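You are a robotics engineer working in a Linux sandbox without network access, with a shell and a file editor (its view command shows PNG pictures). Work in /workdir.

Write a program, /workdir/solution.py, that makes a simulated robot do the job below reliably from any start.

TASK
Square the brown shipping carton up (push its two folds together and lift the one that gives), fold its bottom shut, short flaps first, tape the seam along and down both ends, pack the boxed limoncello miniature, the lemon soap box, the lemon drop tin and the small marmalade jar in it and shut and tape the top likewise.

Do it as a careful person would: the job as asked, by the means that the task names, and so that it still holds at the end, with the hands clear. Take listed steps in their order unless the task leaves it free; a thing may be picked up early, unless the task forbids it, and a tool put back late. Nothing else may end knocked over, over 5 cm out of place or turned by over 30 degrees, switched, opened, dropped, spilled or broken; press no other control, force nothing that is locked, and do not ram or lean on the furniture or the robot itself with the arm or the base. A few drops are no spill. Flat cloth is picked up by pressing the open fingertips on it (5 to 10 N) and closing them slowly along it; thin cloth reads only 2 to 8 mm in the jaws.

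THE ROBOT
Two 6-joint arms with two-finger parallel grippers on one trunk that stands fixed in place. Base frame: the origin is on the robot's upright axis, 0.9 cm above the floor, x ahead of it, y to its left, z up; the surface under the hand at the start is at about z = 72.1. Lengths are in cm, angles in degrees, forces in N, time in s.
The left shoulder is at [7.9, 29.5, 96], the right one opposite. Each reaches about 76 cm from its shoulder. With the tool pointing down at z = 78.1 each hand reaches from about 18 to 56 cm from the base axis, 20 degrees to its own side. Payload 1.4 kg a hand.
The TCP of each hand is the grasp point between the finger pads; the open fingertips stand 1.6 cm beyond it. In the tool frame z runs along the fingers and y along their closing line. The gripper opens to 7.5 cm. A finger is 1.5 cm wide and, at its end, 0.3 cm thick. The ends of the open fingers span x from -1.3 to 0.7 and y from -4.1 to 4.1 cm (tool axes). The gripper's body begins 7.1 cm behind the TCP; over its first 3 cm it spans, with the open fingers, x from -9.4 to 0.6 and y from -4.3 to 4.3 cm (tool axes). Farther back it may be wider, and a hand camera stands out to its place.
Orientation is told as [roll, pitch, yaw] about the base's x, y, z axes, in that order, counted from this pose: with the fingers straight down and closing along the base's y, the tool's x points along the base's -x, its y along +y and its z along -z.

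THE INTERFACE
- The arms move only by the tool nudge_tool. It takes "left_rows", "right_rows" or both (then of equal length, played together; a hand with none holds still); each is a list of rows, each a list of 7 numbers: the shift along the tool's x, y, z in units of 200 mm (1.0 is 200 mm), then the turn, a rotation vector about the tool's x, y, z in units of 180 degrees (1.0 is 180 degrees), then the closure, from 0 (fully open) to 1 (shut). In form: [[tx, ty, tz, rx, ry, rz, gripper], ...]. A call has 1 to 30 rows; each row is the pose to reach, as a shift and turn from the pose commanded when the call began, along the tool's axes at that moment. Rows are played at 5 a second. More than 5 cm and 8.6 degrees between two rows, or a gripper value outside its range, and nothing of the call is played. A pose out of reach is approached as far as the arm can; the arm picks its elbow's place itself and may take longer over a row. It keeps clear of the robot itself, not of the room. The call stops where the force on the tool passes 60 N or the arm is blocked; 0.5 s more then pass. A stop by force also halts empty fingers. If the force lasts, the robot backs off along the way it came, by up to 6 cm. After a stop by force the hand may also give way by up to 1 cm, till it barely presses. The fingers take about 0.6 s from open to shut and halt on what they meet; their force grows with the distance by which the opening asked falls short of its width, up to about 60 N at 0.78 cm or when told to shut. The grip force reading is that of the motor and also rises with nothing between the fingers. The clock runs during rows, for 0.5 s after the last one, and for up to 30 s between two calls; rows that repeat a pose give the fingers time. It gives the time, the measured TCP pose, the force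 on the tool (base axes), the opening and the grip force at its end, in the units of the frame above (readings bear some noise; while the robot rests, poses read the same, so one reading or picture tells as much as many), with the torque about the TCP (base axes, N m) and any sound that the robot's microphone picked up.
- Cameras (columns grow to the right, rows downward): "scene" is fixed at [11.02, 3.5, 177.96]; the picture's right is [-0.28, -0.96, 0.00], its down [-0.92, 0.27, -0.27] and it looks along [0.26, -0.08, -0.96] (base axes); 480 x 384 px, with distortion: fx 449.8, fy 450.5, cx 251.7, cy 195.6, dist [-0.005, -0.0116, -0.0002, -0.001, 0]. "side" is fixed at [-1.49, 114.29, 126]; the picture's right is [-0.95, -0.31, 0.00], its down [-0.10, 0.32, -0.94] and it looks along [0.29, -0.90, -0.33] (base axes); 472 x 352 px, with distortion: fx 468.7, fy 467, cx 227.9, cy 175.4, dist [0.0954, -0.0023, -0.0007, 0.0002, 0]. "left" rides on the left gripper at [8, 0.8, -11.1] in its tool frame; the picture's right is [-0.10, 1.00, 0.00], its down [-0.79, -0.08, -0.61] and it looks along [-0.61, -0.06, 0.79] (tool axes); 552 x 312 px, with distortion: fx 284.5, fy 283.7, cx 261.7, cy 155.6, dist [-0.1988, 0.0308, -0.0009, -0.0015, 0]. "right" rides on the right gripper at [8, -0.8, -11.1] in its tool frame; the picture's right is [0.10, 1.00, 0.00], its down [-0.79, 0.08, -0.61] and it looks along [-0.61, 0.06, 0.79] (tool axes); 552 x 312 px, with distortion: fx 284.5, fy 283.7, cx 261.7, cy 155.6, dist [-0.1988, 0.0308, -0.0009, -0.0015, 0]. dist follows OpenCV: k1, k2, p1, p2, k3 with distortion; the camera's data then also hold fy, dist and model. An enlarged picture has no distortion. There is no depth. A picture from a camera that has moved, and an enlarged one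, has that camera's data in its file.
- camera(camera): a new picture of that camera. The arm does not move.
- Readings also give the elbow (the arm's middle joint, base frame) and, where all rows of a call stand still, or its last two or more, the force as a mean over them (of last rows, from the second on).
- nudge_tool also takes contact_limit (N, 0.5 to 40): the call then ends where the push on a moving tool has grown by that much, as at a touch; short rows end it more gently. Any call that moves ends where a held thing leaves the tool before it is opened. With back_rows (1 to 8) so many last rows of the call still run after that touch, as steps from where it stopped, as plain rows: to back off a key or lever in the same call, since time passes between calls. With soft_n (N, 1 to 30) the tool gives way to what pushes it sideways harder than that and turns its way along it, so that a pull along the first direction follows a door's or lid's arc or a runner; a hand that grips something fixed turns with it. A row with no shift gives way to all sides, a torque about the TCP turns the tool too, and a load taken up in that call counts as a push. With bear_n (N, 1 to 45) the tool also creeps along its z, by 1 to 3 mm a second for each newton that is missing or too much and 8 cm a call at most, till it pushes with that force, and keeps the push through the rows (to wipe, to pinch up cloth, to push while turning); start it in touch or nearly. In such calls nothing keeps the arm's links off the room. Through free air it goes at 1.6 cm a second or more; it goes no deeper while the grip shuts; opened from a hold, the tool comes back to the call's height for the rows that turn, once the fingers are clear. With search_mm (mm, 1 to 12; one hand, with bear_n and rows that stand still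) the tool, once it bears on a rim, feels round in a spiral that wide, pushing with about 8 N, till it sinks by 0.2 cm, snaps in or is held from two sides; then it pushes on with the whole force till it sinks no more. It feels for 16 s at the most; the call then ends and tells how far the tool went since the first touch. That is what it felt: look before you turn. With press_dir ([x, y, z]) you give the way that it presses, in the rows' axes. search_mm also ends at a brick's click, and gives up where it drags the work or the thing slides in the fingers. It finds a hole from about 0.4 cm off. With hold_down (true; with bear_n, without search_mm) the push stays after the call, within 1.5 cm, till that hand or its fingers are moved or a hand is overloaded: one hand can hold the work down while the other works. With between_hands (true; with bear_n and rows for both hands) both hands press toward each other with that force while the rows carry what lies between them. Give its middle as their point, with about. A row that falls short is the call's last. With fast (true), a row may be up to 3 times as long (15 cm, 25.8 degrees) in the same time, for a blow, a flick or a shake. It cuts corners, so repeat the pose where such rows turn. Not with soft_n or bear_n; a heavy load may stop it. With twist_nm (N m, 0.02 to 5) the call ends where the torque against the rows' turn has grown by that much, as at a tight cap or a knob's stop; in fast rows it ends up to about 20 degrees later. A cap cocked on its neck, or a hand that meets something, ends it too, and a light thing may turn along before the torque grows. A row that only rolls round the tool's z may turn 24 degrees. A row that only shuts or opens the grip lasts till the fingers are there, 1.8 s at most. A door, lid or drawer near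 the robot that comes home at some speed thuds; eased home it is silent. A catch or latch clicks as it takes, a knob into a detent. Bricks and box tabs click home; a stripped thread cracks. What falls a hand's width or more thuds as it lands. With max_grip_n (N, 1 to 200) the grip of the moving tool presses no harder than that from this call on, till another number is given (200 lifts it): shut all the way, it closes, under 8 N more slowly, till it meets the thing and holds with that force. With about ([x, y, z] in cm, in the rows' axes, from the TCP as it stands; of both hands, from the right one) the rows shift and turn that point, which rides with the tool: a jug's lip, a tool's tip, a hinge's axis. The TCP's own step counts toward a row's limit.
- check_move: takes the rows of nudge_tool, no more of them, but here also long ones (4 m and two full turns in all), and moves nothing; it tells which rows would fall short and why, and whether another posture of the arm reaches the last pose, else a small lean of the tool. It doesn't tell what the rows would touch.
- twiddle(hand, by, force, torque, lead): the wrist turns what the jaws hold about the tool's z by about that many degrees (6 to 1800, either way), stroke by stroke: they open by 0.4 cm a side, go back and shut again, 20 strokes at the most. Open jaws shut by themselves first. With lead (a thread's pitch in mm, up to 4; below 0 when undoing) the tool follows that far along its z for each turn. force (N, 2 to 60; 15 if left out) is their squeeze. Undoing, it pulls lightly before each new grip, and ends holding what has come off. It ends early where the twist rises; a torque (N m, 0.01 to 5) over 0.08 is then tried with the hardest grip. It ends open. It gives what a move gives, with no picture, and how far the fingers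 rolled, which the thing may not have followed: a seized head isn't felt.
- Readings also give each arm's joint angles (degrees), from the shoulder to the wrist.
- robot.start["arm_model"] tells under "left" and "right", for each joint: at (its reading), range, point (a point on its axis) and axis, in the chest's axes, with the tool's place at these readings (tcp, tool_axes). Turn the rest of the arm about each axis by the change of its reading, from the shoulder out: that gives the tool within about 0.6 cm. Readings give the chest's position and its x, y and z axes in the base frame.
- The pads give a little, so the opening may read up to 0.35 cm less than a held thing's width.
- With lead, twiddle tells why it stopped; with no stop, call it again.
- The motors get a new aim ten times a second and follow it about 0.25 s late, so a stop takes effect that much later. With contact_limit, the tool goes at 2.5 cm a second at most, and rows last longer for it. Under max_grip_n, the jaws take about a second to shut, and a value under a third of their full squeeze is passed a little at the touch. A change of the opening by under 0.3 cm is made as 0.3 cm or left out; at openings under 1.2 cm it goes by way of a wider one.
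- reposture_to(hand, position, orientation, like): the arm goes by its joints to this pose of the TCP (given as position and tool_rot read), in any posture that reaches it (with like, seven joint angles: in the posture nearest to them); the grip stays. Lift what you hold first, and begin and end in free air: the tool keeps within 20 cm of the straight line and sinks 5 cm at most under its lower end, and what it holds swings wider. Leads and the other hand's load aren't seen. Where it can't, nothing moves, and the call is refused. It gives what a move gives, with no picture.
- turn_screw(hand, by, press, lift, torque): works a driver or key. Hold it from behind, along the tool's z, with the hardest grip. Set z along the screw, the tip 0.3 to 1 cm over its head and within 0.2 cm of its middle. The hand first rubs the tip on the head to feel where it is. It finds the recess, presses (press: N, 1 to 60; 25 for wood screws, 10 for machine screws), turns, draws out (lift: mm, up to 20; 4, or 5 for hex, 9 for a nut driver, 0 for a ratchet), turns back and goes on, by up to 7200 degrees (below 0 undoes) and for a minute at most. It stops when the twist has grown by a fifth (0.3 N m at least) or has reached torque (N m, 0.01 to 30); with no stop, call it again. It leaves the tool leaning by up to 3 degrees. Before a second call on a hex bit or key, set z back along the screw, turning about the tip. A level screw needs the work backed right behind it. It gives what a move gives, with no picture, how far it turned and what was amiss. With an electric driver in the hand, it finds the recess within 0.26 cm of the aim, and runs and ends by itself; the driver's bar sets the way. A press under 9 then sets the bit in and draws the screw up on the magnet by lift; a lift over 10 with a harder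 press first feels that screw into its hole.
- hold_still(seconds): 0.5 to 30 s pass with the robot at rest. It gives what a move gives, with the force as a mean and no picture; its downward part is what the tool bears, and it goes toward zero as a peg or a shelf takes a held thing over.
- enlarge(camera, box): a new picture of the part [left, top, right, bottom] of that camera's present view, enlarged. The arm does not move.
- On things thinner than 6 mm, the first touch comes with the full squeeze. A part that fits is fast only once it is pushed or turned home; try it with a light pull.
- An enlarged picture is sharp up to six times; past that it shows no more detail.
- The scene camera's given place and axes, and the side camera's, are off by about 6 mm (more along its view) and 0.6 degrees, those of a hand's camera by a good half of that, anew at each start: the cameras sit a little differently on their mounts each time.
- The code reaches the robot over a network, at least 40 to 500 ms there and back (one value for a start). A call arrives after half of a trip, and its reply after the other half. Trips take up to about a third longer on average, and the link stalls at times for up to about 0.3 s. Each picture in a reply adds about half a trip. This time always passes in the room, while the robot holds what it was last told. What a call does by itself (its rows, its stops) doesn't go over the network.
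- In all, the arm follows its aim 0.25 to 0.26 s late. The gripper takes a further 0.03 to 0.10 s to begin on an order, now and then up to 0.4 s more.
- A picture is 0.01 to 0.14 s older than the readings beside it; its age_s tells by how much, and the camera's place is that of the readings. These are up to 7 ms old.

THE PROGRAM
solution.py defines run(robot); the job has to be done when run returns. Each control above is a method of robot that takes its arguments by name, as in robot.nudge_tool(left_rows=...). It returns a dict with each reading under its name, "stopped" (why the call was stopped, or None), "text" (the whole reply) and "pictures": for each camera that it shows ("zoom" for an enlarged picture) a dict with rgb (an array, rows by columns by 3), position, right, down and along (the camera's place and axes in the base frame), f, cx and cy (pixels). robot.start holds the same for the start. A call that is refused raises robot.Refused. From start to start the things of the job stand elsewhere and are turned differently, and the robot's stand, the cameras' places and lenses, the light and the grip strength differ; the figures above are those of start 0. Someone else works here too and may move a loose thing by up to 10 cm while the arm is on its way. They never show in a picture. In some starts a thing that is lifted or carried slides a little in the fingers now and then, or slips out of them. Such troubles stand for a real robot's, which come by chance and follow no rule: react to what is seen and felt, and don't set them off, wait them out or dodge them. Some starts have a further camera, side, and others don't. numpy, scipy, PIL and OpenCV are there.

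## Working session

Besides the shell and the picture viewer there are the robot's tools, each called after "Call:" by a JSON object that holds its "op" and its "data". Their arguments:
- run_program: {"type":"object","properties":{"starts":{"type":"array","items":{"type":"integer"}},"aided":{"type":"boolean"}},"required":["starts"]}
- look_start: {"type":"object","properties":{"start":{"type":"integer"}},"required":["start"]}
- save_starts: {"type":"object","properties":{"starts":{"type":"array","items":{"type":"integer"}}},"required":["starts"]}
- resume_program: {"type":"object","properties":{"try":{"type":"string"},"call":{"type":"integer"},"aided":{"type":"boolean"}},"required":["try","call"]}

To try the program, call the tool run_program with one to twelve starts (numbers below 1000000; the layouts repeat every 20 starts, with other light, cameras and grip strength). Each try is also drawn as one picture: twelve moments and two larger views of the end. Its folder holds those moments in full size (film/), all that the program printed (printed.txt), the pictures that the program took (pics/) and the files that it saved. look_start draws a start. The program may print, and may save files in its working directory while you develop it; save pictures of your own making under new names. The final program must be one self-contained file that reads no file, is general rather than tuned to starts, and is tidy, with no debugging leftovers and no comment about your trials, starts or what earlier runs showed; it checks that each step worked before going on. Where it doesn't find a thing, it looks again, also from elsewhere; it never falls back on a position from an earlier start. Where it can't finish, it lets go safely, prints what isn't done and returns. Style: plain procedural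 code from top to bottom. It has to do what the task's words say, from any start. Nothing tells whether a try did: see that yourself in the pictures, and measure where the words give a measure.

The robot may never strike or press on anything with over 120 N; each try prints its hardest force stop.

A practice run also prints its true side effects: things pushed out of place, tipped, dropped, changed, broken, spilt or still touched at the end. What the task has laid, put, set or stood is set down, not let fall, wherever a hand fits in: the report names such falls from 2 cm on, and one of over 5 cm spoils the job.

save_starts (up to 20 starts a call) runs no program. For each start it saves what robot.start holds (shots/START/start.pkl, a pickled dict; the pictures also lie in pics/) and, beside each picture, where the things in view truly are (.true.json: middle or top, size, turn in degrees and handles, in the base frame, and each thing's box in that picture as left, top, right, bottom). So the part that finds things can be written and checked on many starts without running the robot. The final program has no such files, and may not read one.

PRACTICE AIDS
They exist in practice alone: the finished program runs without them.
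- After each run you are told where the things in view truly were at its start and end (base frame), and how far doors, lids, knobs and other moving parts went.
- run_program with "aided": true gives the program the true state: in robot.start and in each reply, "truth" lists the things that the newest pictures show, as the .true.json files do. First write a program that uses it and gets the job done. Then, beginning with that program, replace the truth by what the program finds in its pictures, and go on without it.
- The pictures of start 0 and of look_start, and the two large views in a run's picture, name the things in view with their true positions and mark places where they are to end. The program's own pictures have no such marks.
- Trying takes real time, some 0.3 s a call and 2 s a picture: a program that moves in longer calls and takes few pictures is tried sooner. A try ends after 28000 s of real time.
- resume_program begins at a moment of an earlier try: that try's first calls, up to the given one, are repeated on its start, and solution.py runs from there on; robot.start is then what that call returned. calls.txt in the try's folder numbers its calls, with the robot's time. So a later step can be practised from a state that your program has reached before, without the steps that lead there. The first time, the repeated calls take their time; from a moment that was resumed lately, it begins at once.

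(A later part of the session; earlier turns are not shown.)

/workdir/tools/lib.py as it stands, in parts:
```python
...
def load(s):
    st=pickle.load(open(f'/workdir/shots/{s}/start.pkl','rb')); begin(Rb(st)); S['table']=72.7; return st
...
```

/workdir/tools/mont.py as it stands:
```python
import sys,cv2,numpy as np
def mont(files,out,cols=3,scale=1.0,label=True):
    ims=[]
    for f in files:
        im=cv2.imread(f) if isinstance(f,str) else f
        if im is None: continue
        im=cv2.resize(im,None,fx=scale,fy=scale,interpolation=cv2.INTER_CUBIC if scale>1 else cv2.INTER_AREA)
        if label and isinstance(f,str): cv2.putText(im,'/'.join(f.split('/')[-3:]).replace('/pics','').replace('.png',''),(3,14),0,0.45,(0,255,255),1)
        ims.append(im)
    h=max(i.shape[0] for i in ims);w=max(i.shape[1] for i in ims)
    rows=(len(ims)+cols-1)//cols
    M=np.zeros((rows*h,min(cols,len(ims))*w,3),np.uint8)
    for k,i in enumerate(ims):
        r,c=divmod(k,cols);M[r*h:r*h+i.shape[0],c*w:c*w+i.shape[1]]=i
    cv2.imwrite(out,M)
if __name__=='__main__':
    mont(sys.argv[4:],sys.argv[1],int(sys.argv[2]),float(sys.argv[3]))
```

```bash
cd /workdir && cat src/see.py src/find.py
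```

```text
# ---------------------------------------------------------------- pictures

def project(view, points, camera=None):
    """Pixels and depths of points."""
    p = at(inv(view['pose'] if camera is None else camera), points)
    depth = np.maximum(p[..., 2], 0.5)
    x, y = np.clip(p[..., 0] / depth, -2.5, 2.5), np.clip(p[..., 1] / depth, -2.5, 2.5)
    k1, k2, p1, p2, k3 = view['dist']
    r = x * x + y * y
    gain = 1 + np.polyval([k3, k2, k1, 0], np.minimum(r, 2.5))
    bent = np.stack([x * gain + 2 * p1 * x * y + p2 * (r + 2 * x * x), y * gain + p1 * (r + 2 * y * y) + 2 * p2 * x * y], -1)
    return bent * view['focal'] + view['centre'], p[..., 2]


def sample(image, pixels, outside=0):
    pixels = np.asarray(pixels, np.float32)
    grid = pixels.reshape(-1, 1, 2) if pixels.ndim < 3 else pixels
    found = cv2.remap(np.asarray(image, np.float32), grid, None, cv2.INTER_LINEAR, borderValue=(outside,) * 3)
    return found.reshape(pixels.shape[:-1] + image.shape[2:])


CUBE = np.array([(x, y, z) for x in (-1, 1) for y in (-1, 1) for z in (-1, 1)], float)
STAR = np.vstack([np.eye(3), -np.eye(3), CUBE / math.sqrt(3)])
ROBOT_PARTS = (range(0, PALM, 2), range(1, PALM, 2), range(PALM, PALM + 12), range(PALM + 12, PALM + 15), [PALM + 15],
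               range(-13, -9), range(-10, -3), range(-4, 0), [-1, PALM + 10])


def paint(mask, view, points):
    """Marks the outline of these points in a mask."""
    pixels, depth = project(view, points)
    if (depth > 2.5).sum() > 2:
        cv2.fillConvexPoly(mask, cv2.convexHull(pixels[depth > 2.5].round().astype(np.int32)), 1)
    return mask


def camera_pose(view):
    carrier = corrected(view['owner'], view['read']) if view['owner'] in HANDS else np.eye(4)
    return carrier @ view['given'] @ S['mounts'][view['owner']]


def view_of(picture, owner):
    """A picture with its camera, its warmth and brightness, and a mask of where the robot shows in it."""
    rgb = np.asarray(picture['rgb'], np.float32)
    view = {'pose': pose(picture['position'], axes(picture['along'], picture['right'])), 'rgb': rgb,
            'focal': vec(picture['f'], picture.get('fy') or picture['f']), 'centre': vec(picture['cx'], picture['cy']),
            'dist': vec(*picture['dist']) if picture.get('dist') is not None else np.zeros(5)}
    view['owner'] = owner
    if owner in HANDS:
        view['read'] = read_pose(owner)
    view['given'] = inv(view.get('read', np.eye(4))) @ view['pose']
    view['pose'] = camera_pose(view)
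    soft = np.log(cv2.GaussianBlur(rgb, (0, 0), 0.6) + 8)
    view['warmth'], view['light'] = soft[..., 0] - soft[..., 2], soft[..., :2].mean(-1)
    view['hidden'] = np.zeros(rgb.shape[:2], np.uint8)
    for hand in HANDS:
        _, middles, radii = arm_balls(hand, measured(hand), gap(hand))
        for part in ROBOT_PARTS[:3] if hand == owner else ROBOT_PARTS:
            grown = radii[part] + (0.45 if hand == owner else 1.0)
            paint(view['hidden'], view, (middles[part, None] + STAR * grown[:, None, None]).reshape(-1, 3))
    return view


def look(camera='scene', middle=None, radius=26.0):
    """A new view; of the scene camera, enlarged round a point if one is given."""
    if middle is None:
        return view_of(S['robot'].camera(camera=camera)['pictures'][camera], camera)
    whole = view_of(S['robot'].start['pictures']['scene'], 'scene') if 'whole' not in S else S['whole']
    pixel, depth = project(whole, middle)
    size = vec(*whole['rgb'].shape[1::-1])
    half = size * min(0.5, whole['focal'][0] * radius / depth / size.min())
    pixel = np.clip(pixel, half, size - half)
    box = [int(v) for v in np.r_[pixel - half, pixel + half]]
    return view_of(S['robot'].enlarge(camera='scene', box=box)['pictures']['zoom'], 'scene')


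MAP_CELL = 0.5
MAP = np.stack(np.meshgrid(np.arange(-5, 105, MAP_CELL), np.arange(-105, 65, MAP_CELL), 0.0, indexing='ij'), -1)[:, :, 0]


def from_above(view, image, height, outside=0):
    """An image of the view laid on the map, as if all that it shows lay at this height."""
    return sample(image, project(view, MAP + UP * height)[0], outside)


def stamp(yaw, low, high):
    """A turned rectangle, given by two corners, as a kernel that takes the mean over the map."""
    cells = np.arange(-60, 61) * MAP_CELL
    local = np.stack(np.meshgrid(cells, cells, indexing='ij'), -1) @ rot(UP, yaw)[:2, :2]
    inside = ((local >= low) & (local <= high)).all(-1).astype(np.float32)
    return inside / inside.sum()


def mean_over(image, kernel):
    return cv2.filter2D(np.asarray(image, np.float32), -1, kernel, borderType=cv2.BORDER_CONSTANT)


# ---------------------------------------------------------------- fitting boxes to pictures

def cast(eye, targets, boxes):
    """For rays from the eye through the targets: the share of the way to the first hit, and the box and face axis hit."""
    share, which, face = np.full(len(targets), np.inf), np.full(len(targets), -1), np.zeros(len(targets), int)
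    for i, (T, half) in enumerate(boxes):
        start, way = at(inv(T), eye), (targets - eye) @ T[:3, :3] + 1e-9
        a, b = (-half - start) / way, (half - start) / way
        enter = np.minimum(a, b)
        hit = (enter.max(1) < np.maximum(a, b).min(1)) & (enter.max(1) < share) & (enter.max(1) > 0)
        share[hit], which[hit], face[hit] = enter.max(1)[hit], i, enter.argmax(1)[hit]
    return share, which, face


def edge_marks(view, camera, boxes):
    """Points on the visible edges of card panels: box, own place, normal in the picture and weights of the three cues."""
    which, local, along = [], [], []
    for i, (T, half) in enumerate(boxes):
        for axis in (0, 1):
            steps = np.linspace(0.4 - half[axis], half[axis] - 0.4, int(2.5 * half[axis]))
            for corner in CUBE[CUBE[:, axis] > 0] * half * (1 - np.eye(3)[axis]):
                local.append(corner + np.outer(steps, np.eye(3)[axis]))
                which += [i] * len(steps)
                along += [T[:3, axis]] * len(steps)
    which, local, along = np.array(which), np.vstack(local), np.array(along)
    points, eye = mark_places(boxes, which, local), camera[:3, 3]
    pixels, depth = project(view, points, camera)
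    aside = np.cross(along, points - eye)
    aside *= (0.6 * depth / view['focal'][0] / np.linalg.norm(aside, axis=1))[:, None]
    normal = project(view, points + aside, camera)[0] - pixels
    normal /= np.linalg.norm(normal, axis=1)[:, None] + 1e-9
    (_, box_a, face_a), (_, box_b, face_b) = cast(eye, points - aside, boxes), cast(eye, points + aside, boxes)
    facing = np.array([T[:3, 2] for T, _ in boxes])
    inner = (box_a >= 0) & (box_b >= 0)
    flap = np.array([abs(half[1] - FLAP / 2) < 0.3 for _, half in boxes] + [False])
    cut = (flap[box_a] & (face_a < 2)) * 1.0 - (flap[box_b] & (face_b < 2))
    outline = ((box_b >= 0) * 1.0 - (box_a >= 0)) * np.where(cut == 0, 1, 0.4)
    crease = inner & (face_a == 2) & (face_b == 2) & (np.abs((facing[box_a] * facing[box_b]).sum(1)) < 0.9)
    cues = np.column_stack([outline, 0.6 * cut, crease])
    keep = cues.any(1) & (depth > 3) & (sample(view['hidden'], pixels, 1) == 0) & ((1 - cast(eye, points, boxes)[0]) * depth < 0.05)
    return which[keep], local[keep], normal[keep], cues[keep]


def mark_places(boxes, which, local):
    T = np.array([box[0] for box in boxes])[which]
    return np.einsum('nij,nj->ni', T[:, :3, :3], local) + T[:, :3, 3]


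def edge_scores(view, pixels, normal, cues, reach):
    """How much each place, in half pixels along each mark's normal, looks like its edge (0 to 1)."""
    line = pixels[:, None] + normal[:, None] * np.arange(-reach - 1, reach + 1.1, 0.5)[:, None]
    warmth, light, hidden = sample(view['warmth'], line), sample(view['light'], line), sample(view['hidden'], line, 1) > 0
    warmth, light = (warmth[:, 4:] - warmth[:, :-4]) / 0.12, (light[:, 4:] - light[:, :-4]) / 0.15
    step = np.maximum(cues[:, :1] * warmth + cues[:, 1:2] * light + cues[:, 2:] * np.abs(light), 0)
    return np.where(hidden[:, 4:] | hidden[:, :-4], 0.1, step ** 2 / (1 + step ** 2))


def best_shift(scores, slopes, middle, spread):
    """The change of the unknowns that brings most marks on to edges, by a random search that narrows."""
    dice = np.random.default_rng(0)
    mean, cover, half = middle * 0, np.diag(spread ** 2), scores.shape[1] // 2
    cover *= min(1, (half / 4) ** 2 / np.mean((slopes ** 2) @ spread ** 2))
    for blur in np.geomspace(half / 5, 1.5, 9):
        table = ndimage.gaussian_filter1d(ndimage.maximum_filter1d(scores, 1 + int(blur), 1), blur / 1.5, 1, mode='constant')
        tries = dice.multivariate_normal(mean, cover, 500)
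        place = np.clip(np.round(2 * tries @ slopes.T).astype(int) + half, 0, 2 * half)
        merit = table[np.arange(len(table)), place].mean(1) - 0.004 * (((tries - middle) / spread) ** 2).sum(1)
        elite = tries[np.argsort(-merit)[:50]]
        mean, cover = elite.mean(0), 0.85 * np.atleast_2d(np.cov(elite.T)) + 0.15 * cover
    return mean


def fit_edges(model, guess, spread, views, reaches=(30, 12, 3, 2)):
    """Fits the unknowns of model(x) -> (boxes, cameras); gives them, the share of marks on edges and their information."""
    x, spread = np.array(guess, float), np.array(spread, float)
    for reach in reaches:
        boxes, cameras = model(x)
        marks = [edge_marks(view, camera, boxes) for view, camera in zip(views, cameras)]
        used = [i for i, m in enumerate(marks) if len(m[0]) > 10]
        if not used:
            return x, 0.0, np.diag(spread ** -2)

        def pixels(values):
            boxes, cameras = model(values)
            return [project(views[i], mark_places(boxes, *marks[i][:2]), cameras[i])[0] for i in used]

        now, normal = pixels(x), np.vstack([marks[i][2] for i in used])
        slopes = np.column_stack([((np.vstack(pixels(x + d)) - np.vstack(now)) * normal).sum(1) for d in np.eye(len(x)) * 0.01]) / 0.01
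        scores = np.vstack([edge_scores(views[i], p, *marks[i][2:], reach) for i, p in zip(used, now)])
        if reach > 4:
            x = x + best_shift(scores, slopes, guess - x, spread)
            continue
        sharp = (scores / (1 - scores) + 1e-6) ** 3
        offset = sharp @ np.arange(-reach, reach + 0.1, 0.5) / sharp.sum(1)
        change = 0 * x
        for _ in range(6):
            weight = scores.max(1) ** 2 / (1 + ((offset - slopes @ change) / 0.7) ** 2) ** 2
            information = 0.1 * (slopes.T * weight) @ slopes + np.diag(spread ** -2)
            change = np.linalg.solve(information, 0.1 * slopes.T @ (weight * offset) + (guess - x) / spread ** 2)
        x = x + change
    return x, np.mean((scores.max(1) > 0.4) & (np.abs(offset - slopes @ change) < 1.2)), information
# ---------------------------------------------------------------- finding the flat carton, and calibration on it

FLAT_ANGLE = 2.0


def lying(x, y, yaw, angle, table):
    """The pose of the carton as it lies on its front wall."""
    return pose((x, y, table + BOARD + WIDTH / 2 * math.sin(math.radians(angle))), rot(UP, yaw))


def bench_colour(view):
    """Warmth of the bare bench top in this view."""
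    near = (np.abs(MAP[..., :2] - (52, -15)) < (20, 35)).all(-1) & (from_above(view, view['hidden'], S['table'], 1) == 0)
    counts, steps = np.histogram(from_above(view, view['warmth'], S['table'])[near], 40, (-0.4, 0.4))
    return steps[np.argmax(ndimage.gaussian_filter1d(counts * 1.0, 1.5))] + 0.01


def find_flat_carton(view):
    """Pose of the flat carton, the bench height by its size, and how well it fits."""
    z = S['table'] + 1
    seen = from_above(view, view['hidden'], z, 1) == 0
    warmth = from_above(view, view['warmth'], z) - bench_colour(view)
    light = from_above(view, view['light'], z) - np.percentile(view['light'], 75)
    card = np.where((warmth > 0.3) & (warmth < 1.1) & (light > -0.6), 1.0, -1.0) * seen
    tries = []
    for yaw in range(0, 180, 4):
        inner, outer = stamp(yaw, (-18.5, -12.5), (18.5, 12.5)), stamp(yaw, (-22.5, -16.5), (22.5, 16.5))
        merit = mean_over(card, 2.0 * (inner > 0) - (outer > 0))
        tries.append((merit.max(), yaw, *MAP[np.unravel_index(merit.argmax(), merit.shape)][:2]))
    _, yaw, x, y = max(tries)
    print_of = [np.std(warmth[seen & (np.linalg.norm(MAP - vec(x, y, 0) - s * 7 * toward(yaw), axis=-1) < 6)]) for s in (1, -1)]
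    yaw = wrap(yaw + 180 * (print_of[1] > print_of[0]))
    found, share, _ = fit_edges(lambda v: (list(panels(lying(*v[:3], FLAT_ANGLE, v[3]), FLAT_ANGLE).values()), [view['pose']]),
                                (x, y, yaw, S['table']), (1, 1, 3, 1), [view], (10, 3, 2))
    return lying(*found[:3], FLAT_ANGLE, found[3]), found[3], share


def fingertip_pixels(views):
    """Where the tips of the open fingers show in the views of one hand: (point of the tool, pixel) pairs."""
    light, pairs = np.median([v['light'] for v in views], 0), []
    for side in (1, -1):
        tip = vec(0.7, 3.87 * side, 1.6)
        corner = project(views[0], tip, views[0]['given'])[0].astype(int) - 32
        patch = light[corner[1]:corner[1] + 75, corner[0]:corner[0] + 64]
        dark, bright = np.percentile(patch[50:], 10), np.median(patch[:25])
        labels, count = ndimage.label(patch < (dark + bright) / 2)
        rows, columns = np.nonzero(labels == 1 + np.argmax(np.bincount(labels[-1], minlength=2)[1:]))
        if bright - dark > 0.3 and len(rows) and rows.min() > 1:
            pairs.append((tip, corner + vec(columns[rows <= rows.min() + 1].mean(), rows.min() - 0.5)))
    return pairs


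def viewpoints(hand, target, count):
    """Clear hand poses, as unlike each other as may be, from which the hand's camera sees a point."""
    q = np.random.default_rng(0).uniform((-40, -30, 35, -75, 30, -105), (85, 80, 150, 78, 150, 105), (250000, 6))
    T = tool_pose(hand, q)
    sight = target - T[:, :3, 3] - T[:, :3, :3] @ vec(8, 0, -11.1)
    far = np.linalg.norm(sight, axis=1)
    good = ((T[:, :3, :3] @ unit((-0.5, 0, 0.87)) * sight).sum(1) > 0.99 * far) & (far > 25) & (far < 36) & (-sight[:, 2] > 0.6 * far)
    q, T = q[good], T[good]
    q = q[(clearance(hand, T, FULL_GAP)[1] > 5) & (np.abs(solve_arm(hand, T)[0] - q).max(1) < 1)]
    if len(q) < count:
        raise Failed('the %s hand gets no view of the carton' % hand)
    picks = [np.argmin(q[:, 5])]
    while len(picks) < count:
        picks.append(np.argmax(np.linalg.norm((q[:, None] - q[picks]) / q.std(0), axis=2).min(1)))
    return tool_pose(hand, q[sorted(picks, key=lambda i: q[i, 5])])


def small_move(v):
    return pose(v[:3], from_rotvec(v[3:6]))


def adjust(K, views, reaches):
    """Finds joint offsets, camera mounts and bench height from views of the flat carton; gives the carton's pose."""
    boxes, fixes = list(panels(K, FLAT_ANGLE).values()), []
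    for view in views:
        view['pose'] = camera_pose(view)
        x, share, information = fit_edges(lambda v: (boxes, [view['pose'] @ small_move(v)]), np.zeros(6), (1.5, 1.5, 1.5, 4, 4, 4),
                                          [view], reaches)
        if share > 0.5:
            fixes.append((view, inv(view['pose'] @ small_move(x)) @ K, np.linalg.cholesky(information).T))
    if any(sum(view['owner'] == hand for view, _, _ in fixes) < 3 for hand in HANDS):
        raise Failed('the hand cameras do not show the carton well')
    own = {hand: [view for view in views if view['owner'] == hand] for hand in HANDS}
    tips = [(own[hand][0], *pair) for hand in HANDS for pair in fingertip_pixels(own[hand])]
    guess = np.r_[K[:2, 3], heading(K[:3, 0]), S['table'], np.zeros(30)]
    spread = np.r_[2, 2, 3, 2, np.tile((0.7, 0.8, 0.9, 2.5, 2.5, 2.5), 2), np.tile((0.3, 0.3, 0.45, 0.35, 0.35, 0.35), 3) * np.repeat((1, 1, 1.6), 6)]

    def take(x):
        S['offsets'] = {'left': x[4:10], 'right': x[10:16]}
        S['mounts'] = {'left': small_move(x[16:]), 'right': small_move(x[22:]), 'scene': small_move(x[28:])}
        S['table'] = x[3]
        return lying(*x[:3], FLAT_ANGLE, x[3])

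    def misfit(x):
        back, parts = inv(take(x)), [(x - guess) / spread]
        for view, carton_seen, weight in fixes:
            miss = carton_seen @ back @ camera_pose(view)
            parts.append(weight @ np.r_[miss[:3, 3], rotvec(miss[:3, :3])])
        for view, tip, pixel in tips:
            parts.append(project(view, tip, view['given'] @ S['mounts'][view['owner']])[0] - pixel)
        return np.concatenate(parts)

    found = optimize.least_squares(misfit, guess, loss='soft_l1', f_scale=2, x_scale=spread, max_nfev=15)
    if S.get('verbose'):
        print('   calibrated on', len(fixes), 'of', len(views), 'tips', len(tips), 'cost %.0f' % found.cost, 'table %.2f' % found.x[3], np.round(found.x[4:16], 1))
    return take(found.x)


def park(*hands):
    for hand in hands:
        T = tool_pose(hand, vec(-25, -25, 85, 70, 90, 0))
        if apart(T, S['aim'][hand])[0] > 3:
            travel(hand, T)


def calibrate(K):
    """Looks at the flat carton from many postures, to learn where the hands and cameras truly are."""
    views = []
    for hand in HANDS:
        for T in viewpoints(hand, K[:3, 3], 9):
            travel(hand, T, FULL_GAP)
            note(S['robot'].hold_still(seconds=0.5))
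            views.append(look(hand))
        park(hand)
    views.append(look('scene', K[:3, 3]))
    for reaches in ((45, 20, 8, 3, 2), (6, 3, 2, 2)):
        K = adjust(K, views, reaches)
    S['aim'] = {hand: corrected(hand, S['sent'][hand]) for hand in HANDS}
    return K, views
```

```bash
cd /workdir && cat src/close.py src/dev.py exp/f1.py tools/build.py tools/lib.py
```

```text
# ---------------------------------------------------------------- shutting an end

def standing(end, place, yaw):
    """The carton's pose with this end up."""
    return pose((*place[:2], 0), rot(UP, yaw) @ rot((1, 0, 0), 90 * ENDS[end]))


def close_end(end):
    short, long = [(wall, end) for wall in SHORT], [(wall, end) for wall in LONG]
    for flap in short:
        bend(flap, 60)
    park(*HANDS)
    see_carton(flaps=short)
    fold_pair(SHORT, end, 118, 0.5)
    see_carton(flaps=short)
    for flap in short:
        crease(flap, 155)
    park(*HANDS)
    see_carton(flaps=short)
    checkpoint('short')  #dev
    for flap in long:
        bend(flap, 48)
    park(*HANDS)
    see_carton(flaps=long)
    fold_pair(LONG, end, 88, 0.8)
    see_carton(flaps=long)
# ---------------------------------------------------------------- development aids
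import pickle, time, os
np.set_printoptions(precision=2, suppress=True, linewidth=200)
TRUTH = {}


class Spy:
    def __init__(self, robot):
        self.r = robot; self.start = robot.start; self.Refused = robot.Refused; self.n = 0; self.log = []
        self.keep(robot.start)
    def keep(self, reply):
        for t in reply.get('truth') or []:
            TRUTH[t['name'].replace('brown shipping ', '')] = dict(t, call=self.n)
    def __getattr__(self, name):
        def call(**k):
            self.n += 1
            reply = getattr(self.r, name)(**k)
            self.keep(reply)
            if 'left_position' in reply and 'aim' in S:
                self.log.append((self.n, {k: v for k, v in reply.items() if k not in ('pictures', 'text')}, dict(S['aim'])))
                if len(self.log) % 5 == 0 or 'out of reach' in reply['text']: pickle.dump(self.log, open('log.pkl', 'wb'))
            if name in ('nudge_tool', 'hold_still', 'reposture_to'):
                extra = [l for l in reply['text'].split('\n') if not l.startswith(('clock', 'left_', 'right_', 'chest', 'left joints', 'right joints', 'heard: rip'))]
                if extra: print('   [%d]' % self.n, ' | '.join(extra))
            return reply
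        return call


def show(tag, *hands):
    for h in hands or HANDS:
        M, A = measured(h), S['aim'][h]
        print('[%d] %s %s' % (S['robot'].n, tag, h[0]), fm(M[:3, 3]), 'err', fm(M[:3, 3] - A[:3, 3]), 'rot', fm(rotvec(M[:3, :3] @ A[:3, :3].T), 0), 'F', fm(force(h), 0), 'gap', gap(h))


def raw_project(c, P):
    d = np.asarray(P, float) - c['position']
    z = d @ c['along']
    return vec(c['cx'] + c['f'] * (d @ c['right']) / z, c['cy'] + c['f'] * (d @ c['down']) / z), z


def peek(cam, centre, radius):
    c = S['cams'][cam]
    (u, v), z = raw_project(c, centre)
    h, w = c['shape']
    a = min(c['f'] * radius / z, w / 2); b = a * h / w
    u = np.clip(u, a, w - a); v = np.clip(v, b, h - b)
    return S['robot'].enlarge(camera=cam, box=[int(u - a), int(v - b), int(u + a), int(v + b)])['pictures']['zoom']


def tstate(tag='', gun=False):
    n = S['robot'].n
    out = []
    for k, t in TRUTH.items():
        if t['call'] != n: continue
        if k == 'carton' or (gun and k == 'blue tape gun'): out.append('%s %s yaw %g tilt %s' % (k, fm(t['centre']), t.get('yaw'), t.get('tilt')))
        elif 'now' in t and abs(t['now']) > 1.0 and k not in ('carton back wall',): out.append('%s=%g' % (''.join(w[0] if i else w[:2] for i, w in enumerate(k.split()[1:3])), t['now']))
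    print('[%d] %s truth:' % (n, tag), '; '.join(out))


def checkpoint(name):
    note(S['robot'].hold_still(seconds=0.5))
    pickle.dump(({k: v for k, v in S.items() if k not in ('robot', 'whole')}, TRUTH, S['robot'].n), open('ck_%s.pkl' % name, 'wb'))
    print('CHECKPOINT', name, 'call', S['robot'].n, 'clock', S['reading']['clock'])


def dev_begin(robot, state=None):
    spy = Spy(robot)
    if state and robot.start['clock'] > 0:
        import base64, zlib
        s, t, n = pickle.loads(zlib.decompress(base64.b64decode(state)))
        S.clear(); S.update(s); TRUTH.update(t); spy.n = n; S['robot'] = spy
        note(robot.start)
    else:
        begin(spy)
        S['cams'] = {k: dict({a: b for a, b in p.items() if a != 'rgb'}, shape=p['rgb'].shape[:2]) for k, p in robot.start['pictures'].items()}
    return spy


def carton0():
    t = TRUTH['carton']
    return pose([t['centre'][0], t['centre'][1], t['foot_top_z'][0]], rot(UP, t['yaw']))


def tip(p, R, off=(0, 0, 1.6)):
    return pose(np.asarray(p, float) - R @ np.asarray(off, float), R)


def chk(hand, Ts):
    r = [solve_arm(hand, T) for T in (Ts if isinstance(Ts, list) else [Ts])]
    k = int(np.argmin([a[1] for a in r]))
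    if r[k][1] < 3: print('!! reach', hand, k, r[k][0], round(r[k][1], 1))
    return Ts


def fm(v, n=1):
    return '(' + ' '.join('%.*f' % (n, a) for a in np.ravel(v)) + ')'


def lean(d, t):
    return unit(d) * math.sin(math.radians(t)) - UP * math.cos(math.radians(t))





def gun0():
    t = TRUTH['blue tape gun']
    return pose([t['centre'][0], t['centre'][1], t['foot_top_z'][0]], rot(UP, t['yaw'])) @ pose((3.8, 0.93, 0))


def true_carton(tag=None):
    """(K, angle, folds) from the newest truth."""
    n = max(t['call'] for k, t in TRUTH.items() if k.startswith('carton ') and 'now' in t)
    seen = {k: t for k, t in TRUTH.items() if t['call'] == n and k.startswith('carton') and 'centre' in t and 'leaflet' not in k}
    folds = {tuple(k.split()[1:3]): t['now'] for k, t in TRUTH.items() if k.endswith('flap')}
    key = lambda k: 'front' if k == 'carton' else k.split()[1] if k.endswith('wall') else tuple(k.split()[1:3])
    def res(x):
        P = panels(pose(x[:3], from_rotvec(x[3:6])), x[6], folds); r = []
        for k, t in seen.items():
            r += list(P[key(k)][0][:3, 3] - t['centre'])
            if k.endswith('flap'): r += list(8 * (P[key(k)][0][:3, 0] * ENDS[key(k)[1]] - t['axis']))
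            if k.endswith('wall'): r += [x[6] - (180 - t['now'] if 'back' in k else t['now'])]
        return np.array(r)
    c = np.mean([t['centre'] for t in seen.values()], 0); best = None
    for R in Rotation.create_group('O'):
        s = optimize.least_squares(res, np.r_[c, np.degrees(R.as_rotvec()), 60], max_nfev=40)
        if best is None or s.cost < best.cost: best = s
        if best.cost < 0.3: break
    x = best.x; K = pose(x[:3], from_rotvec(x[3:6]))
    if 'carton' not in S: S['things']['carton'] = list(panels(K, x[6], folds).values())
    if tag is not None:
        print('[%d] %s carton' % (S['robot'].n, tag), fm(x[:3]), 'e az %.0f z %.2f' % (heading(K[:3, 0]), K[2, 0]), 'fz %.2f nz %.2f' % (K[2, 1], K[2, 2]), 'ang %.1f' % x[6], 'cost %.2f' % best.cost if best.cost > .3 else '',
              ' '.join('%s%s=%.0f' % (key(k)[0][0], key(k)[1][0], t['now']) for k, t in seen.items() if k.endswith('flap') and abs(t['now']) > 1))
    return K, x[6], folds


def shot(centre=None, radius=24, cam='side'):
    if centre is None: centre = np.mean([b[0][:3, 3] for b in S['things']['carton']], 0)
    peek(cam, centre, radius)


def true_things():
    S['table'] = TRUTH['carton']['foot_top_z'][0] if 'carton' in TRUTH else TRUTH['carton left wall']['centre'][2] - 0.8
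    for k, t in TRUTH.items():
        if 'size' in t and 'centre' in t and k != 'carton': S['things'][k] = [(pose(t['centre'], rot(UP, t['yaw'])), np.array(t['size']) / 2)]
    S['verbose'] = True


def dbg(tag, hand, spot=TIP, C=np.eye(4), end='\n'):
    print(tag, hand[0], fm(at(inv(C) @ measured(hand), spot), 2 if tag else 1) + fm(force(hand), 0), end=end)


def dbg_choice(hand, path, settings):
    if S.get('verbose'):
        room, free = clearance(hand, path, **settings)
        print('   choose', hand[0], 'free %.1f@%d room %.0f' % (free.min(), free.argmin(), room.min()), 'z', fm(path[-1, :3, 2], 2), 'q', fm(solve_arm(hand, path[-1])[0], 0))


def fl():
    return ' '.join('%s%s=%.0f' % (k.split()[1][0], k.split()[2][0], t['now']) for k, t in sorted(TRUTH.items()) if k.endswith('flap') and abs(t['now']) > 2 and t['call'] >= S['robot'].n - 1)


def inspect(hand, target, normal, far=(18, 30)):
    q = np.random.default_rng(0).uniform((-60, -30, 25, -80, 10, -110), (85, 90, 160, 80, 170, 110), (400000, 6))
    T = tool_pose(hand, q)
    sight = target - T[:, :3, 3] - T[:, :3, :3] @ vec(8, 0, -11.1)
    d = np.linalg.norm(sight, axis=1)
    good = ((T[:, :3, :3] @ unit((-0.42, 0, 0.9)) * sight).sum(1) > 0.985 * d) & (d > far[0]) & (d < far[1])
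    T, m = T[good], -(sight @ normal / d)[good]
    m[clearance(hand, T)[1] < 3.5] = -9
    travel(hand, T[np.argmax(m)], 7.5); look(hand)
#use base plan see find square handle tape close dev
def run(robot):
    robot=dev_begin(robot,STATE); S['whole']=look()
    K=S['carton']
    L=resting(turned(K,K[:3,3],K[:3,0],-90)); L=shifted(L,-2*L[:3,1])
    ok=lay_carton(L); true_carton('laid'); checkpoint('laid')
    if ok:
        print(carry_carton([standing('top',(46,-14),-46)],[('back' if L[2,2]>0 else 'front','top')])); true_carton('flipped'); shot(); checkpoint('flipped')
"""build.py exp/x.py [checkpoint.pkl]: solution.py = library + experiment"""
import sys,base64,zlib,re
exp=open(sys.argv[1]).read()
m=re.match(r'#use (.*)',exp)
parts=m.group(1).split() if m else ['base','dev']
out=''.join(open(f'/workdir/src/{p}.py').read()+'\n' for p in parts)
state=repr(base64.b64encode(zlib.compress(open(sys.argv[2],'rb').read())).decode()) if len(sys.argv)>2 else 'None'
out+=f'STATE = {state}\n'+exp
compile(out,'solution.py','exec')
open('/workdir/solution.py','w').write(out)
import sys,os
sys.path.insert(0,'/workdir/tools')
from mont import mont
for _p in os.environ.get('PARTS','base plan see find square handle tape dev').split(): exec(compile(open(f'/workdir/src/{_p}.py').read(),_p,'exec'))
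def draw(view,boxes,camera=None,im=None,col=None):
    im=view['rgb'][:,:,::-1].astype(np.uint8).copy() if im is None else im
    camera=view['pose'] if camera is None else camera
    w,l,n,c=edge_marks(view,camera,boxes)
    if len(w):
        for p,k in zip(project(view,mark_places(boxes,w,l),camera)[0],np.abs(c).argmax(1)): cv2.circle(im,tuple((p*8).round().astype(int)),6,col or [(0,0,255),(0,255,0),(255,0,0)][k],-1,cv2.LINE_AA,3)
    cv2.drawContours(im,cv2.findContours(view['hidden'],cv2.RETR_LIST,cv2.CHAIN_APPROX_NONE)[0],-1,(255,255,0),1)
    return im
class Rb:
    def __init__(s,st): s.start=st
def load(s):
    st=pickle.load(open(f'/workdir/shots/{s}/start.pkl','rb')); begin(Rb(st)); S['table']=72.7; return st
def ck(f,s=15):
    load(s); S.update(pickle.load(open('/workdir/runs/'+f,'rb'))[0])
```

```bash
cd /workdir && cat src/tape.py; cat exp/e10.py; sed -n 1,60p src/square.py; cat tools/dry.py
```

```text
# ---------------------------------------------------------------- the tape gun

ROLLER, ROLLER_RADIUS, GUN_WEIGHT, GUN_MIDDLE = vec(10.6, -6.15, 2.9), 1.2, 4.7, vec(-1, -0.5, 2.5)
GUN_BALLS = np.array([(*(2.8 * toward(a))[:2], 2.9, 3.1) for a in range(0, 360, 45)] + [(x, -2.75, 2.9, 1.8) for x in (-11, -14, -17.3)]
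                     + [(6.5, -3.5, 2.9, 2.2)])
GUN_GRIP = placed((-7.2, -2.75, 0.9), rot((0, 1, 0), -20) @ down(180))


def gun_at(point, way, pitch):
    """The gun's pose with its roller at a point, heading this way, its handle tilted forward from upright."""
    R = axes(np.cross(UP, way), -UP * math.cos(math.radians(pitch)) - way * math.sin(math.radians(pitch)))
    return placed(point, R, ROLLER)


def note_gun(G):
    S['gun'] = G
    S['things']['gun'] = [(G @ pose(p), vec(*half)) for p, half in (
        ((0, 0, 2.9), (5, 5, 2.9)), ((8, -4.5, 2.9), (3.8, 2.8, 2.9)), ((-12.3, -2.75, 2.9), (6.5, 1.4, 1.8)))]


def swing_gun(goal):
    """Turns the gun about its roll as it lies on the bench."""
    G = S['gun']
    grips = [placed((x, -2.75, 1.2), rot((0, 1, 0), -lean) @ down()) for x in (-9, -12) for lean in range(0, 51, 10)]
    way = [between(G, goal, t) for t in np.linspace(0, 1, 5)]
    paths = np.array([[T @ H for T in [shifted(G, 7 * UP)] + way + [shifted(goal, 7 * UP)]] for H in grips])
    del S['things']['gun']
    path = list(paths[choose('right', paths, opening=6, touching=True)[0]])
    note_gun(G)
    travel('right', path[0], 6)
    move(right=path[1], speed=6, wait=1)
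    grip(right=0, wait=5)
    move(right=[pressing('right', T, (3 * UP, TIP)) for T in path[1:-1]] + [path[-2]], speed=8, turn_speed=25, wait=2)
    grip(right=6)
    move(right=path[-1], speed=8)
    note_gun(goal)


def bearing(G, push=(0, 0, 0)):
    """The right hand's aim that holds the gun in this pose and pushes so with its roller."""
    return pressing('right', G @ GUN_GRIP, (GUN_WEIGHT * UP, at(inv(GUN_GRIP), GUN_MIDDLE)), (push, at(inv(GUN_GRIP), ROLLER)))


def take_gun():
    """Turns the gun till the right hand can take its handle with the camera to the front, and lifts it."""
    moves = sorted(((back, left, turn) for back in range(0, 21, 2) for left in range(0, 13, 2) for turn in range(-30, 81, 10)),
                   key=lambda m: np.linalg.norm(vec(1, 1.3, 0.05) * m))
    for back, left, turn in moves:
        G = S['gun'] @ pose((-back, left, 0), rot(UP, turn))
        if solve_arm('right', np.array([shifted(G, z * UP) @ GUN_GRIP for z in (0, 8)]))[1].min() > 12:
            break
    print('gun move', back, left, turn)
    if back or left or turn:
        swing_gun(G)
    travel('right', shifted(G, 7 * UP) @ GUN_GRIP, 7)
    look('right'); print('gun err', fm((inv(G) @ gun0())[:3, 3]), '%.1f' % heading((inv(G) @ gun0())[:3, 0]))
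    move(right=G @ GUN_GRIP, speed=6, wait=2)
    grip(right=0, wait=5)
    del S['things']['gun']
    S['held']['right'] = np.column_stack([at(inv(GUN_GRIP), GUN_BALLS[:, :3]), GUN_BALLS[:, 3]])
    move(right=[bearing(shifted(G, z * UP)) for z in (1, 7)], speed=8, wait=2)


def lay_gun():
    """Lays the gun back where it was taken."""
    G = S['gun']
    travel('right', bearing(shifted(G, 7 * UP)))
    move(right=[bearing(shifted(G, 0.5 * UP)), G @ GUN_GRIP], speed=3, wait=2)
    grip(right=7)
    move(right=shifted(G, 7 * UP) @ GUN_GRIP, speed=8)
    S['held']['right'] = None
    note_gun(G)


def gun_over(end, ahead, rise):
    """The gun's pose with its roller so far along the seam from the middle, and so far above it."""
    return gun_at(seam_point(end, -ahead, rise), -S['carton'][:3, 0], np.interp(ahead, (-12, -7, 10.5, 12), (13, 18, 44, 54)))


def roll(end, first, last, normal):
    """Presses the roller on a face of the carton and rolls it from one place to another; gives how often the tape was heard."""
    S['heard'], miss = '', np.zeros(3)
    move(right=bearing(gun_over(end, *first)), speed=4)
    for place in np.linspace(first, last, 2 + int(math.dist(first, last) / 1.6)):
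        G = gun_over(end, *place)
        move(right=bearing(shifted(G, miss), -8 * normal), speed=4, wait=1)
        short = at(G, ROLLER) - at(measured('right') @ inv(GUN_GRIP), ROLLER)
        miss = np.clip(miss + 0.6 * (short - normal * (short @ normal)), -2.5, 2.5)
        print(fm(at(inv(S['carton']) @ measured('right') @ inv(GUN_GRIP), ROLLER)) + '*' * str(S['reading'].get('heard')).count('rip'), end='')  #dev
    move(right=bearing(shifted(G, 0.3 * normal)), speed=6)
    print(S['heard'].count('rip'))  #dev
    return S['heard'].count('rip')


def hold_aside(end):
    """The closed fingers of the left hand press the carton down beside the way of the gun."""
    mates = np.array([gun_over(end, *place) @ GUN_GRIP for place in ((-7, 1.2), (-3, 1.2), (2, 1.2), (7, 1.2), (12, 1.2), (12.5, -5))])
    turns = slanted(range(0, 360, 15), (20, 30, 40, 50, 60), range(0, 360, 20))
    paths = np.concatenate([placed([seam_point(end, along) + 6 * np.cross(UP, S['carton'][:3, 0])] * len(mates), turns) for along in (-3, 0, 3)])
    T = paths[choose('left', paths, bonus=-2 * paths[:, 0, 2, 2], opening=0.1, touching=True, partner=mates)[0]][0]
    travel('left', shifted(T, 3 * UP), 0.1)
    move(left=[T] + [pressing('left', T, (-push * UP, TIP)) for push in (8, HOLD)], speed=5, wait=2)
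    return T


def tape_seam(end):
    """Runs the gun up one end wall, along the seam and down the other wall, and cuts the tape; tells whether all of it took."""
    hold = hold_shut(end, -3)
    way, wall, top = -S['carton'][:3, 0], (LENGTH + BOARD) / 2 + ROLLER_RADIUS, ROLLER_RADIUS
    travel('right', bearing(gun_over(end, -wall - 3, -4)))
    rips = [roll(end, (-wall, -5.8), (-wall, -0.8), -way)]
    move(right=[bearing(gun_over(end, *place)) for place in ((-wall, top), (1 - wall, top + 0.5))], speed=4)
    rips.append(roll(end, (-10.4, top), (-7, top), UP))
    move(left=[hold, shifted(hold, 4 * way + 6 * UP)], speed=8)
    hold = hold_aside(end)
    rips[-1] += roll(end, (-7, top), (10.4, top), UP)
    move(right=[bearing(gun_over(end, *place)) for place in ((wall, top), (wall + 0.7, 0), (wall + 0.7, -1.2))], speed=4)
    rips.append(roll(end, (wall, -1.2), (wall, -5.8), way))
    G = gun_over(end, wall, -5.8)
    cut = turned(G, at(G, ROLLER), np.cross(way, UP), 26)
    move(right=[bearing(T, -4 * way) for T in (G, cut)], speed=4, turn_speed=15, wait=2)
    move(right=[bearing(cut), bearing(shifted(cut, 4 * way))], speed=4)
    move(left=[hold, shifted(hold, 5 * UP)], speed=8)
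    print('   tape', rips, S['heard'])  #dev
    return min(rips) >= 2 and 'snap' in S['heard']
#use base plan see find square dev
def run(robot):
    robot=dev_begin(robot,STATE); S['whole']=look(); note_carton(S['carton'],2); C=see_lying(2,0.1)
    e=C[:3,0]
    turns = slanted(heading(C[:3, 0]) + np.arange(0, 31, 10), (30,35), range(-30, 31, 15))
    face = turns[:, :, 1] @ C[:3, :3]
    P = placed(at(C, [(-11.8, -1, 5), (-11.8, -1, 0)]), turns)
    stop = P[choose('left', P, enough=1, opening=6, touching=True, bonus=-10 * np.abs(face[:, 2]) - 5 * np.abs(face[:, 0]))[0]]
    travel('left', stop[0], 6)
    move(left=[stop[1], pressing('left', stop[1], (-5 * UP, TIP))], speed=5)
    turns = slanted(heading(-C[:3, 0]) + np.arange(-30, 1, 10), (35, 40,45,50,55,60), range(-30, 31, 15))
    face = turns[:, :, 1] @ C[:3, :3]
    P = placed(at(C, [(27.5, 0, 5), (27.5, 0, 0),fold_place(90)]), turns)
    R = turns[choose('right', P, enough=1, opening=6, touching=True, bonus=-10 * np.abs(face[:, 2]) - 5 * np.abs(face[:, 0])+turns[:,2,2])[0]]
    travel('right',placed(at(C,(27.5,-1,3)),R),6)
    move(right=[placed(at(C,p),R) for p in ((27.5,-1,0.1),(24,-1,0.1))],speed=3)
    for a,F in ((2,23),(12,23),(22,20),(35,15),(50,11),(65,9),(80,7)):
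        move(left=pressing('left',stop[1],(-10*UP+0.9*F*e,TIP)),right=pressing('right',placed(at(C,fold_place(a)-(1,1,0.5)),R),(-F*e,TIP)),speed=4,wait=2)
    shot()
    move(right=[placed(at(C,p),R) for p in (fold_place(45,16),fold_place(20,17))],speed=6); true_carton('free')
    move(left=[stop[1],shifted(stop[0],-2*e+5*UP)])
    C=see_lying(28,10)
    S['R']=R; checkpoint('open')
    turns=slanted(heading(C[:3,1])-np.arange(0,51,10),(40,45,50,55,60),range(-90,91,15))
    RL=turns[choose('left',placed(at(C,[(2,-15,3),(2,-11.3,0.4)]),turns),enough=1.5,opening=0.1,touching=True)[0]]
    travel('left',placed(at(C,(2,-15,3)),RL),0.1)
    move(left=[placed(at(C,p),RL) for p in ((2,-14,1.5),(2,-11.3,1.5))],speed=4)
    move(left=pressing('left',placed(at(C,(2,-11.3,0.3)),RL),(-12*UP,TIP)),speed=4); true_carton('pinned')
    move(right=[placed(at(C,p),R) for p in ((28,-2,1),(24,-2,1))],speed=6); shot()
    def to(*angles,r=13):
        move(right=[placed(at(C,fold_place(a,r)-(0,2,0)),R) for a in angles],speed=8,wait=2)
    to(20,40,60,80,95); dbg('', 'right', TIP, C, end=' '); true_carton('95'); to(70,50,30); true_carton('free')
    to(50,70,95); note(robot.hold_still(seconds=20)); true_carton('95 held'); to(70,50,30); true_carton('free'); note(robot.hold_still(seconds=20)); true_carton('later')
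    checkpoint('pinned'); to(50,70,95)
    for a in (120,140,150):
        to(*range(a-45,a+1,15)); dbg('', 'right', TIP, C, end=' '); true_carton(str(a)); shot(); to(*range(a-15,a-76,-15)); true_carton('free')
    checkpoint('over')
# ---------------------------------------------------------------- squaring the carton

def note_carton(K, angle, folds=None):
    S['carton'], S['angle'] = K, angle
    S['folds'] = S.get('folds', {}) if folds is None else folds
    S['things']['carton'] = list(panels(K, angle, S['folds']).values())


def see_lying(angle, angle_spread, spread=1.5):
    """Finds the carton again as it lies on its front wall; gives the frame of that wall's middle on the bench."""
    wall = bench_frame()
    view = look('scene', S['carton'][:3, 3], 30)

    def carton(v):
        return lying(*(vec(*v[:2], 0) + WIDTH / 2 * math.cos(math.radians(v[3])) * toward(v[2]))[:2], v[2], v[3], S['table'])

    found, share, _ = fit_edges(lambda v: (list(panels(carton(v), v[3]).values()), [view['pose']]),
                                (*wall[:2, 3], heading(wall[:3, 0]), angle), (spread, spread, 4 * spread, angle_spread), [view], (45, 20, 8, 3, 2))
    if S.get('verbose'):
        print('   lying', np.round(carton(found)[:3, 3], 1), np.round(found[2:], 1), 'share %.2f' % share)
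    note_carton(carton(found), found[3])
    return bench_frame()


def bench_frame():
    C = S['carton'] @ pose((-WIDTH / 2 * math.cos(math.radians(S['angle'])), 0, 0))
    C[2, 3] = S['table']
    return C


def feel_bench(hand, T, spot):
    """Lowers a fingertip from just above the bench on to it; how much higher than thought it stands there."""
    move(speed=6, **{hand: shifted(T, 0.8 * UP)})
    move(speed=2, wait=2, **{hand: pressing(hand, shifted(T, -0.2 * UP), (-2 * UP, spot))})
    return at(measured(hand), spot)[2] - S['table']


def pin_lower_flap():
    """Slips a fingertip of the left hand between the two layers and presses the lower flap on the bench."""
    C, spot = bench_frame(), TIP + (0, -4, 0)
    edge = -HEIGHT / 2 - FLAP
    turns = slanted(heading(C[:3, 1]) - np.arange(0, 51, 10), (44, 48, 52, 56), [-90])
    R = turns[choose('left', placed(at(C, [(2, edge - 1.5, 0), (2, edge + 2, 0.4)]), turns, spot), enough=1.5, opening=FULL_GAP,
                     touching=True, bonus=2 * turns[:, :, 2] @ C[:3, 1])[0]]

    def tip_at(y, z):
        return placed(at(C, (2, edge + y, z)), R, spot)

    travel('left', tip_at(-1.5, 4), FULL_GAP)
    rise = feel_bench('left', tip_at(-1.5, 0), spot)
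    dbg('table', 'left', spot, C)
    move(left=[tip_at(-1.5, rise + 1), tip_at(-0.6, rise + 0.8)], speed=2, wait=1)
    dbg('up', 'left', spot, C)
    rise -= at(measured('left'), spot)[2] - S['table'] - rise - 0.8
    move(left=[tip_at(0.6, rise + 0.75)], speed=1.5)
    dbg('in', 'left', spot, C); look('left')
    move(left=[tip_at(2.6, rise + 0.15)], speed=1.5)
    dbg('in', 'left', spot, C); look('left')
    move(left=pressing('left', measured('left'), (-6 * UP, spot)), speed=3, wait=1)
    dbg('press', 'left', spot, C); look('left')
"""dry.py START: plays solution.py against an ideal stand-in robot to catch reach errors and typos."""
import sys,pickle,runpy,json,glob,numpy as np,os
s=int(sys.argv[1]); G=runpy.run_path('/workdir/solution.py'); G=G['run'].__globals__
st=pickle.load(open(f'/workdir/shots/{s}/start.pkl','rb'))
st['truth']=[t for f in glob.glob(f'/workdir/shots/{s}/pics/*.true.json') for t in json.load(open(f))['things']]
def reply():
    r=dict(st);r['truth']=[];r['text']='clock'
    for h in ('left','right'):
        T=G['S']['sent'][h]; r[h+'_position']=list(T[:3,3]); r[h+'_tool_rot']=list(G['Rotation'].from_matrix(T[:3,:3]@G['FINGERS_DOWN']).as_euler('xyz',degrees=True)); r[h+'_finger_gap']=G['S']['gap'][h]
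    return r
class R:
    start=st
    class Refused(Exception):pass
    def __getattr__(self,n):
        def c(**k):
            r=reply(); r['pictures']=dict(st['pictures'],zoom=st['pictures']['scene']); return r
        return c
if G.get('STATE'):
    import base64,zlib
    R.start=dict(pickle.loads(zlib.decompress(base64.b64decode(G['STATE'])))[0]['reading'])
os.chdir('/tmp'); G['adjust']=lambda K,*a:K; G['fit_edges']=lambda m,g,*a:(np.array(g,float),1,None); G['true_carton']=lambda *a:(G['S']['carton'],90,G['S']['folds'])
if len(sys.argv)<3: G['print']=lambda *a,**k:None
G['run'](R()); print('dry ok')
```

```bash
cd /workdir && ls runs/061_start15 runs/061_start15/pics | tail -30; cat tools/last.py; python -c "
import json,glob
f=glob.glob('shots/15/pics/*scene*.true.json')[0]
for t in json.load(open(f)) if isinstance(json.load(open(f)),list) else json.load(open(f))['things']:
    if 'carton' not in t['name']: print(t)
"
```

```text
runs/061_start15:
calls.txt
ck_flipped.pkl
ck_laid.pkl
film
film.png
log.pkl
pics
printed.txt
solution.py

runs/061_start15/pics:
368_scene.json
368_scene.png
373_scene.json
373_scene.png
375_scene.json
375_scene.png
377_scene.json
377_scene.png
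379_scene.json
379_scene.png
381_scene.json
381_scene.png
385_zoom.json
385_zoom.png
400_zoom.json
400_zoom.png
401_zoom.json
401_zoom.png
import sys,glob
sys.path.insert(0,'/workdir/tools');from mont import mont
d=sorted(glob.glob('/workdir/runs/*'),key=lambda s:int(s.split('/')[-1].split('_')[0]))[-1]
cols=int(sys.argv[1]) if len(sys.argv)>1 else 4
sc=float(sys.argv[2]) if len(sys.argv)>2 else 1
fs=[f for f in sorted(glob.glob(d+'/pics/*.png')) if '/000_' not in f]
if len(sys.argv)>3: fs=eval('fs['+sys.argv[3]+']')
if fs: mont(fs,'/workdir/view/a.png',cols,sc)
print(d,len(fs))
{'name': 'boxed limoncello miniature', 'centre': [62.2, 21.3, 74.7], 'size': [11.9, 3.9, 3.9], 'yaw': 172.0, 'tilt': 0, 'foot_top_z': [72.8, 76.7], 'box': [142, 247, 189, 291]}
{'name': 'lemon soap box', 'centre': [63.9, 29.9, 74.3], 'size': [8.3, 5.2, 3.1], 'yaw': 172.0, 'tilt': 0, 'foot_top_z': [72.8, 75.9], 'box': [120, 276, 161, 314]}
{'name': 'lemon drop tin', 'centre': [64.5, 9.8, 74.2], 'size': [5.9, 5.9, 2.9], 'yaw': 169.0, 'tilt': 0, 'foot_top_z': [72.8, 75.7], 'box': [172, 216, 195, 239]}
{'name': 'small marmalade jar', 'centre': [55.7, 11.5, 74.8], 'size': [4.9, 4.9, 4.2], 'yaw': 169.0, 'tilt': 0, 'foot_top_z': [72.8, 76.9], 'box': [198, 238, 218, 261]}
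{'name': 'terracotta tile', 'centre': [45.8, 64.3, 72.5], 'size': [9.7, 9.7, 0.9], 'yaw': -88.0, 'tilt': 0, 'foot_top_z': [72.0, 72.9]}
{'name': 'folded blue t-shirt', 'centre': [65.2, 64.1, 77.2], 'size': [18.9, 22.9, 2.1], 'yaw': -87.0, 'tilt': 0, 'foot_top_z': [75.9, 78.4], 'box': [11, 367, 74, 397]}
```

```bash
cd /workdir && python - <<'E'
import sys,glob
sys.path.insert(0,'tools')
from mont import mont
fs=[glob.glob(f'shots/{s}/pics/*scene.png')[0] for s in range(20)]
mont(fs[:12],'view/a.png',4,0.95)
mont(fs[12:],'view/b.png',4,0.95)
E
```

```text
(no output)
```

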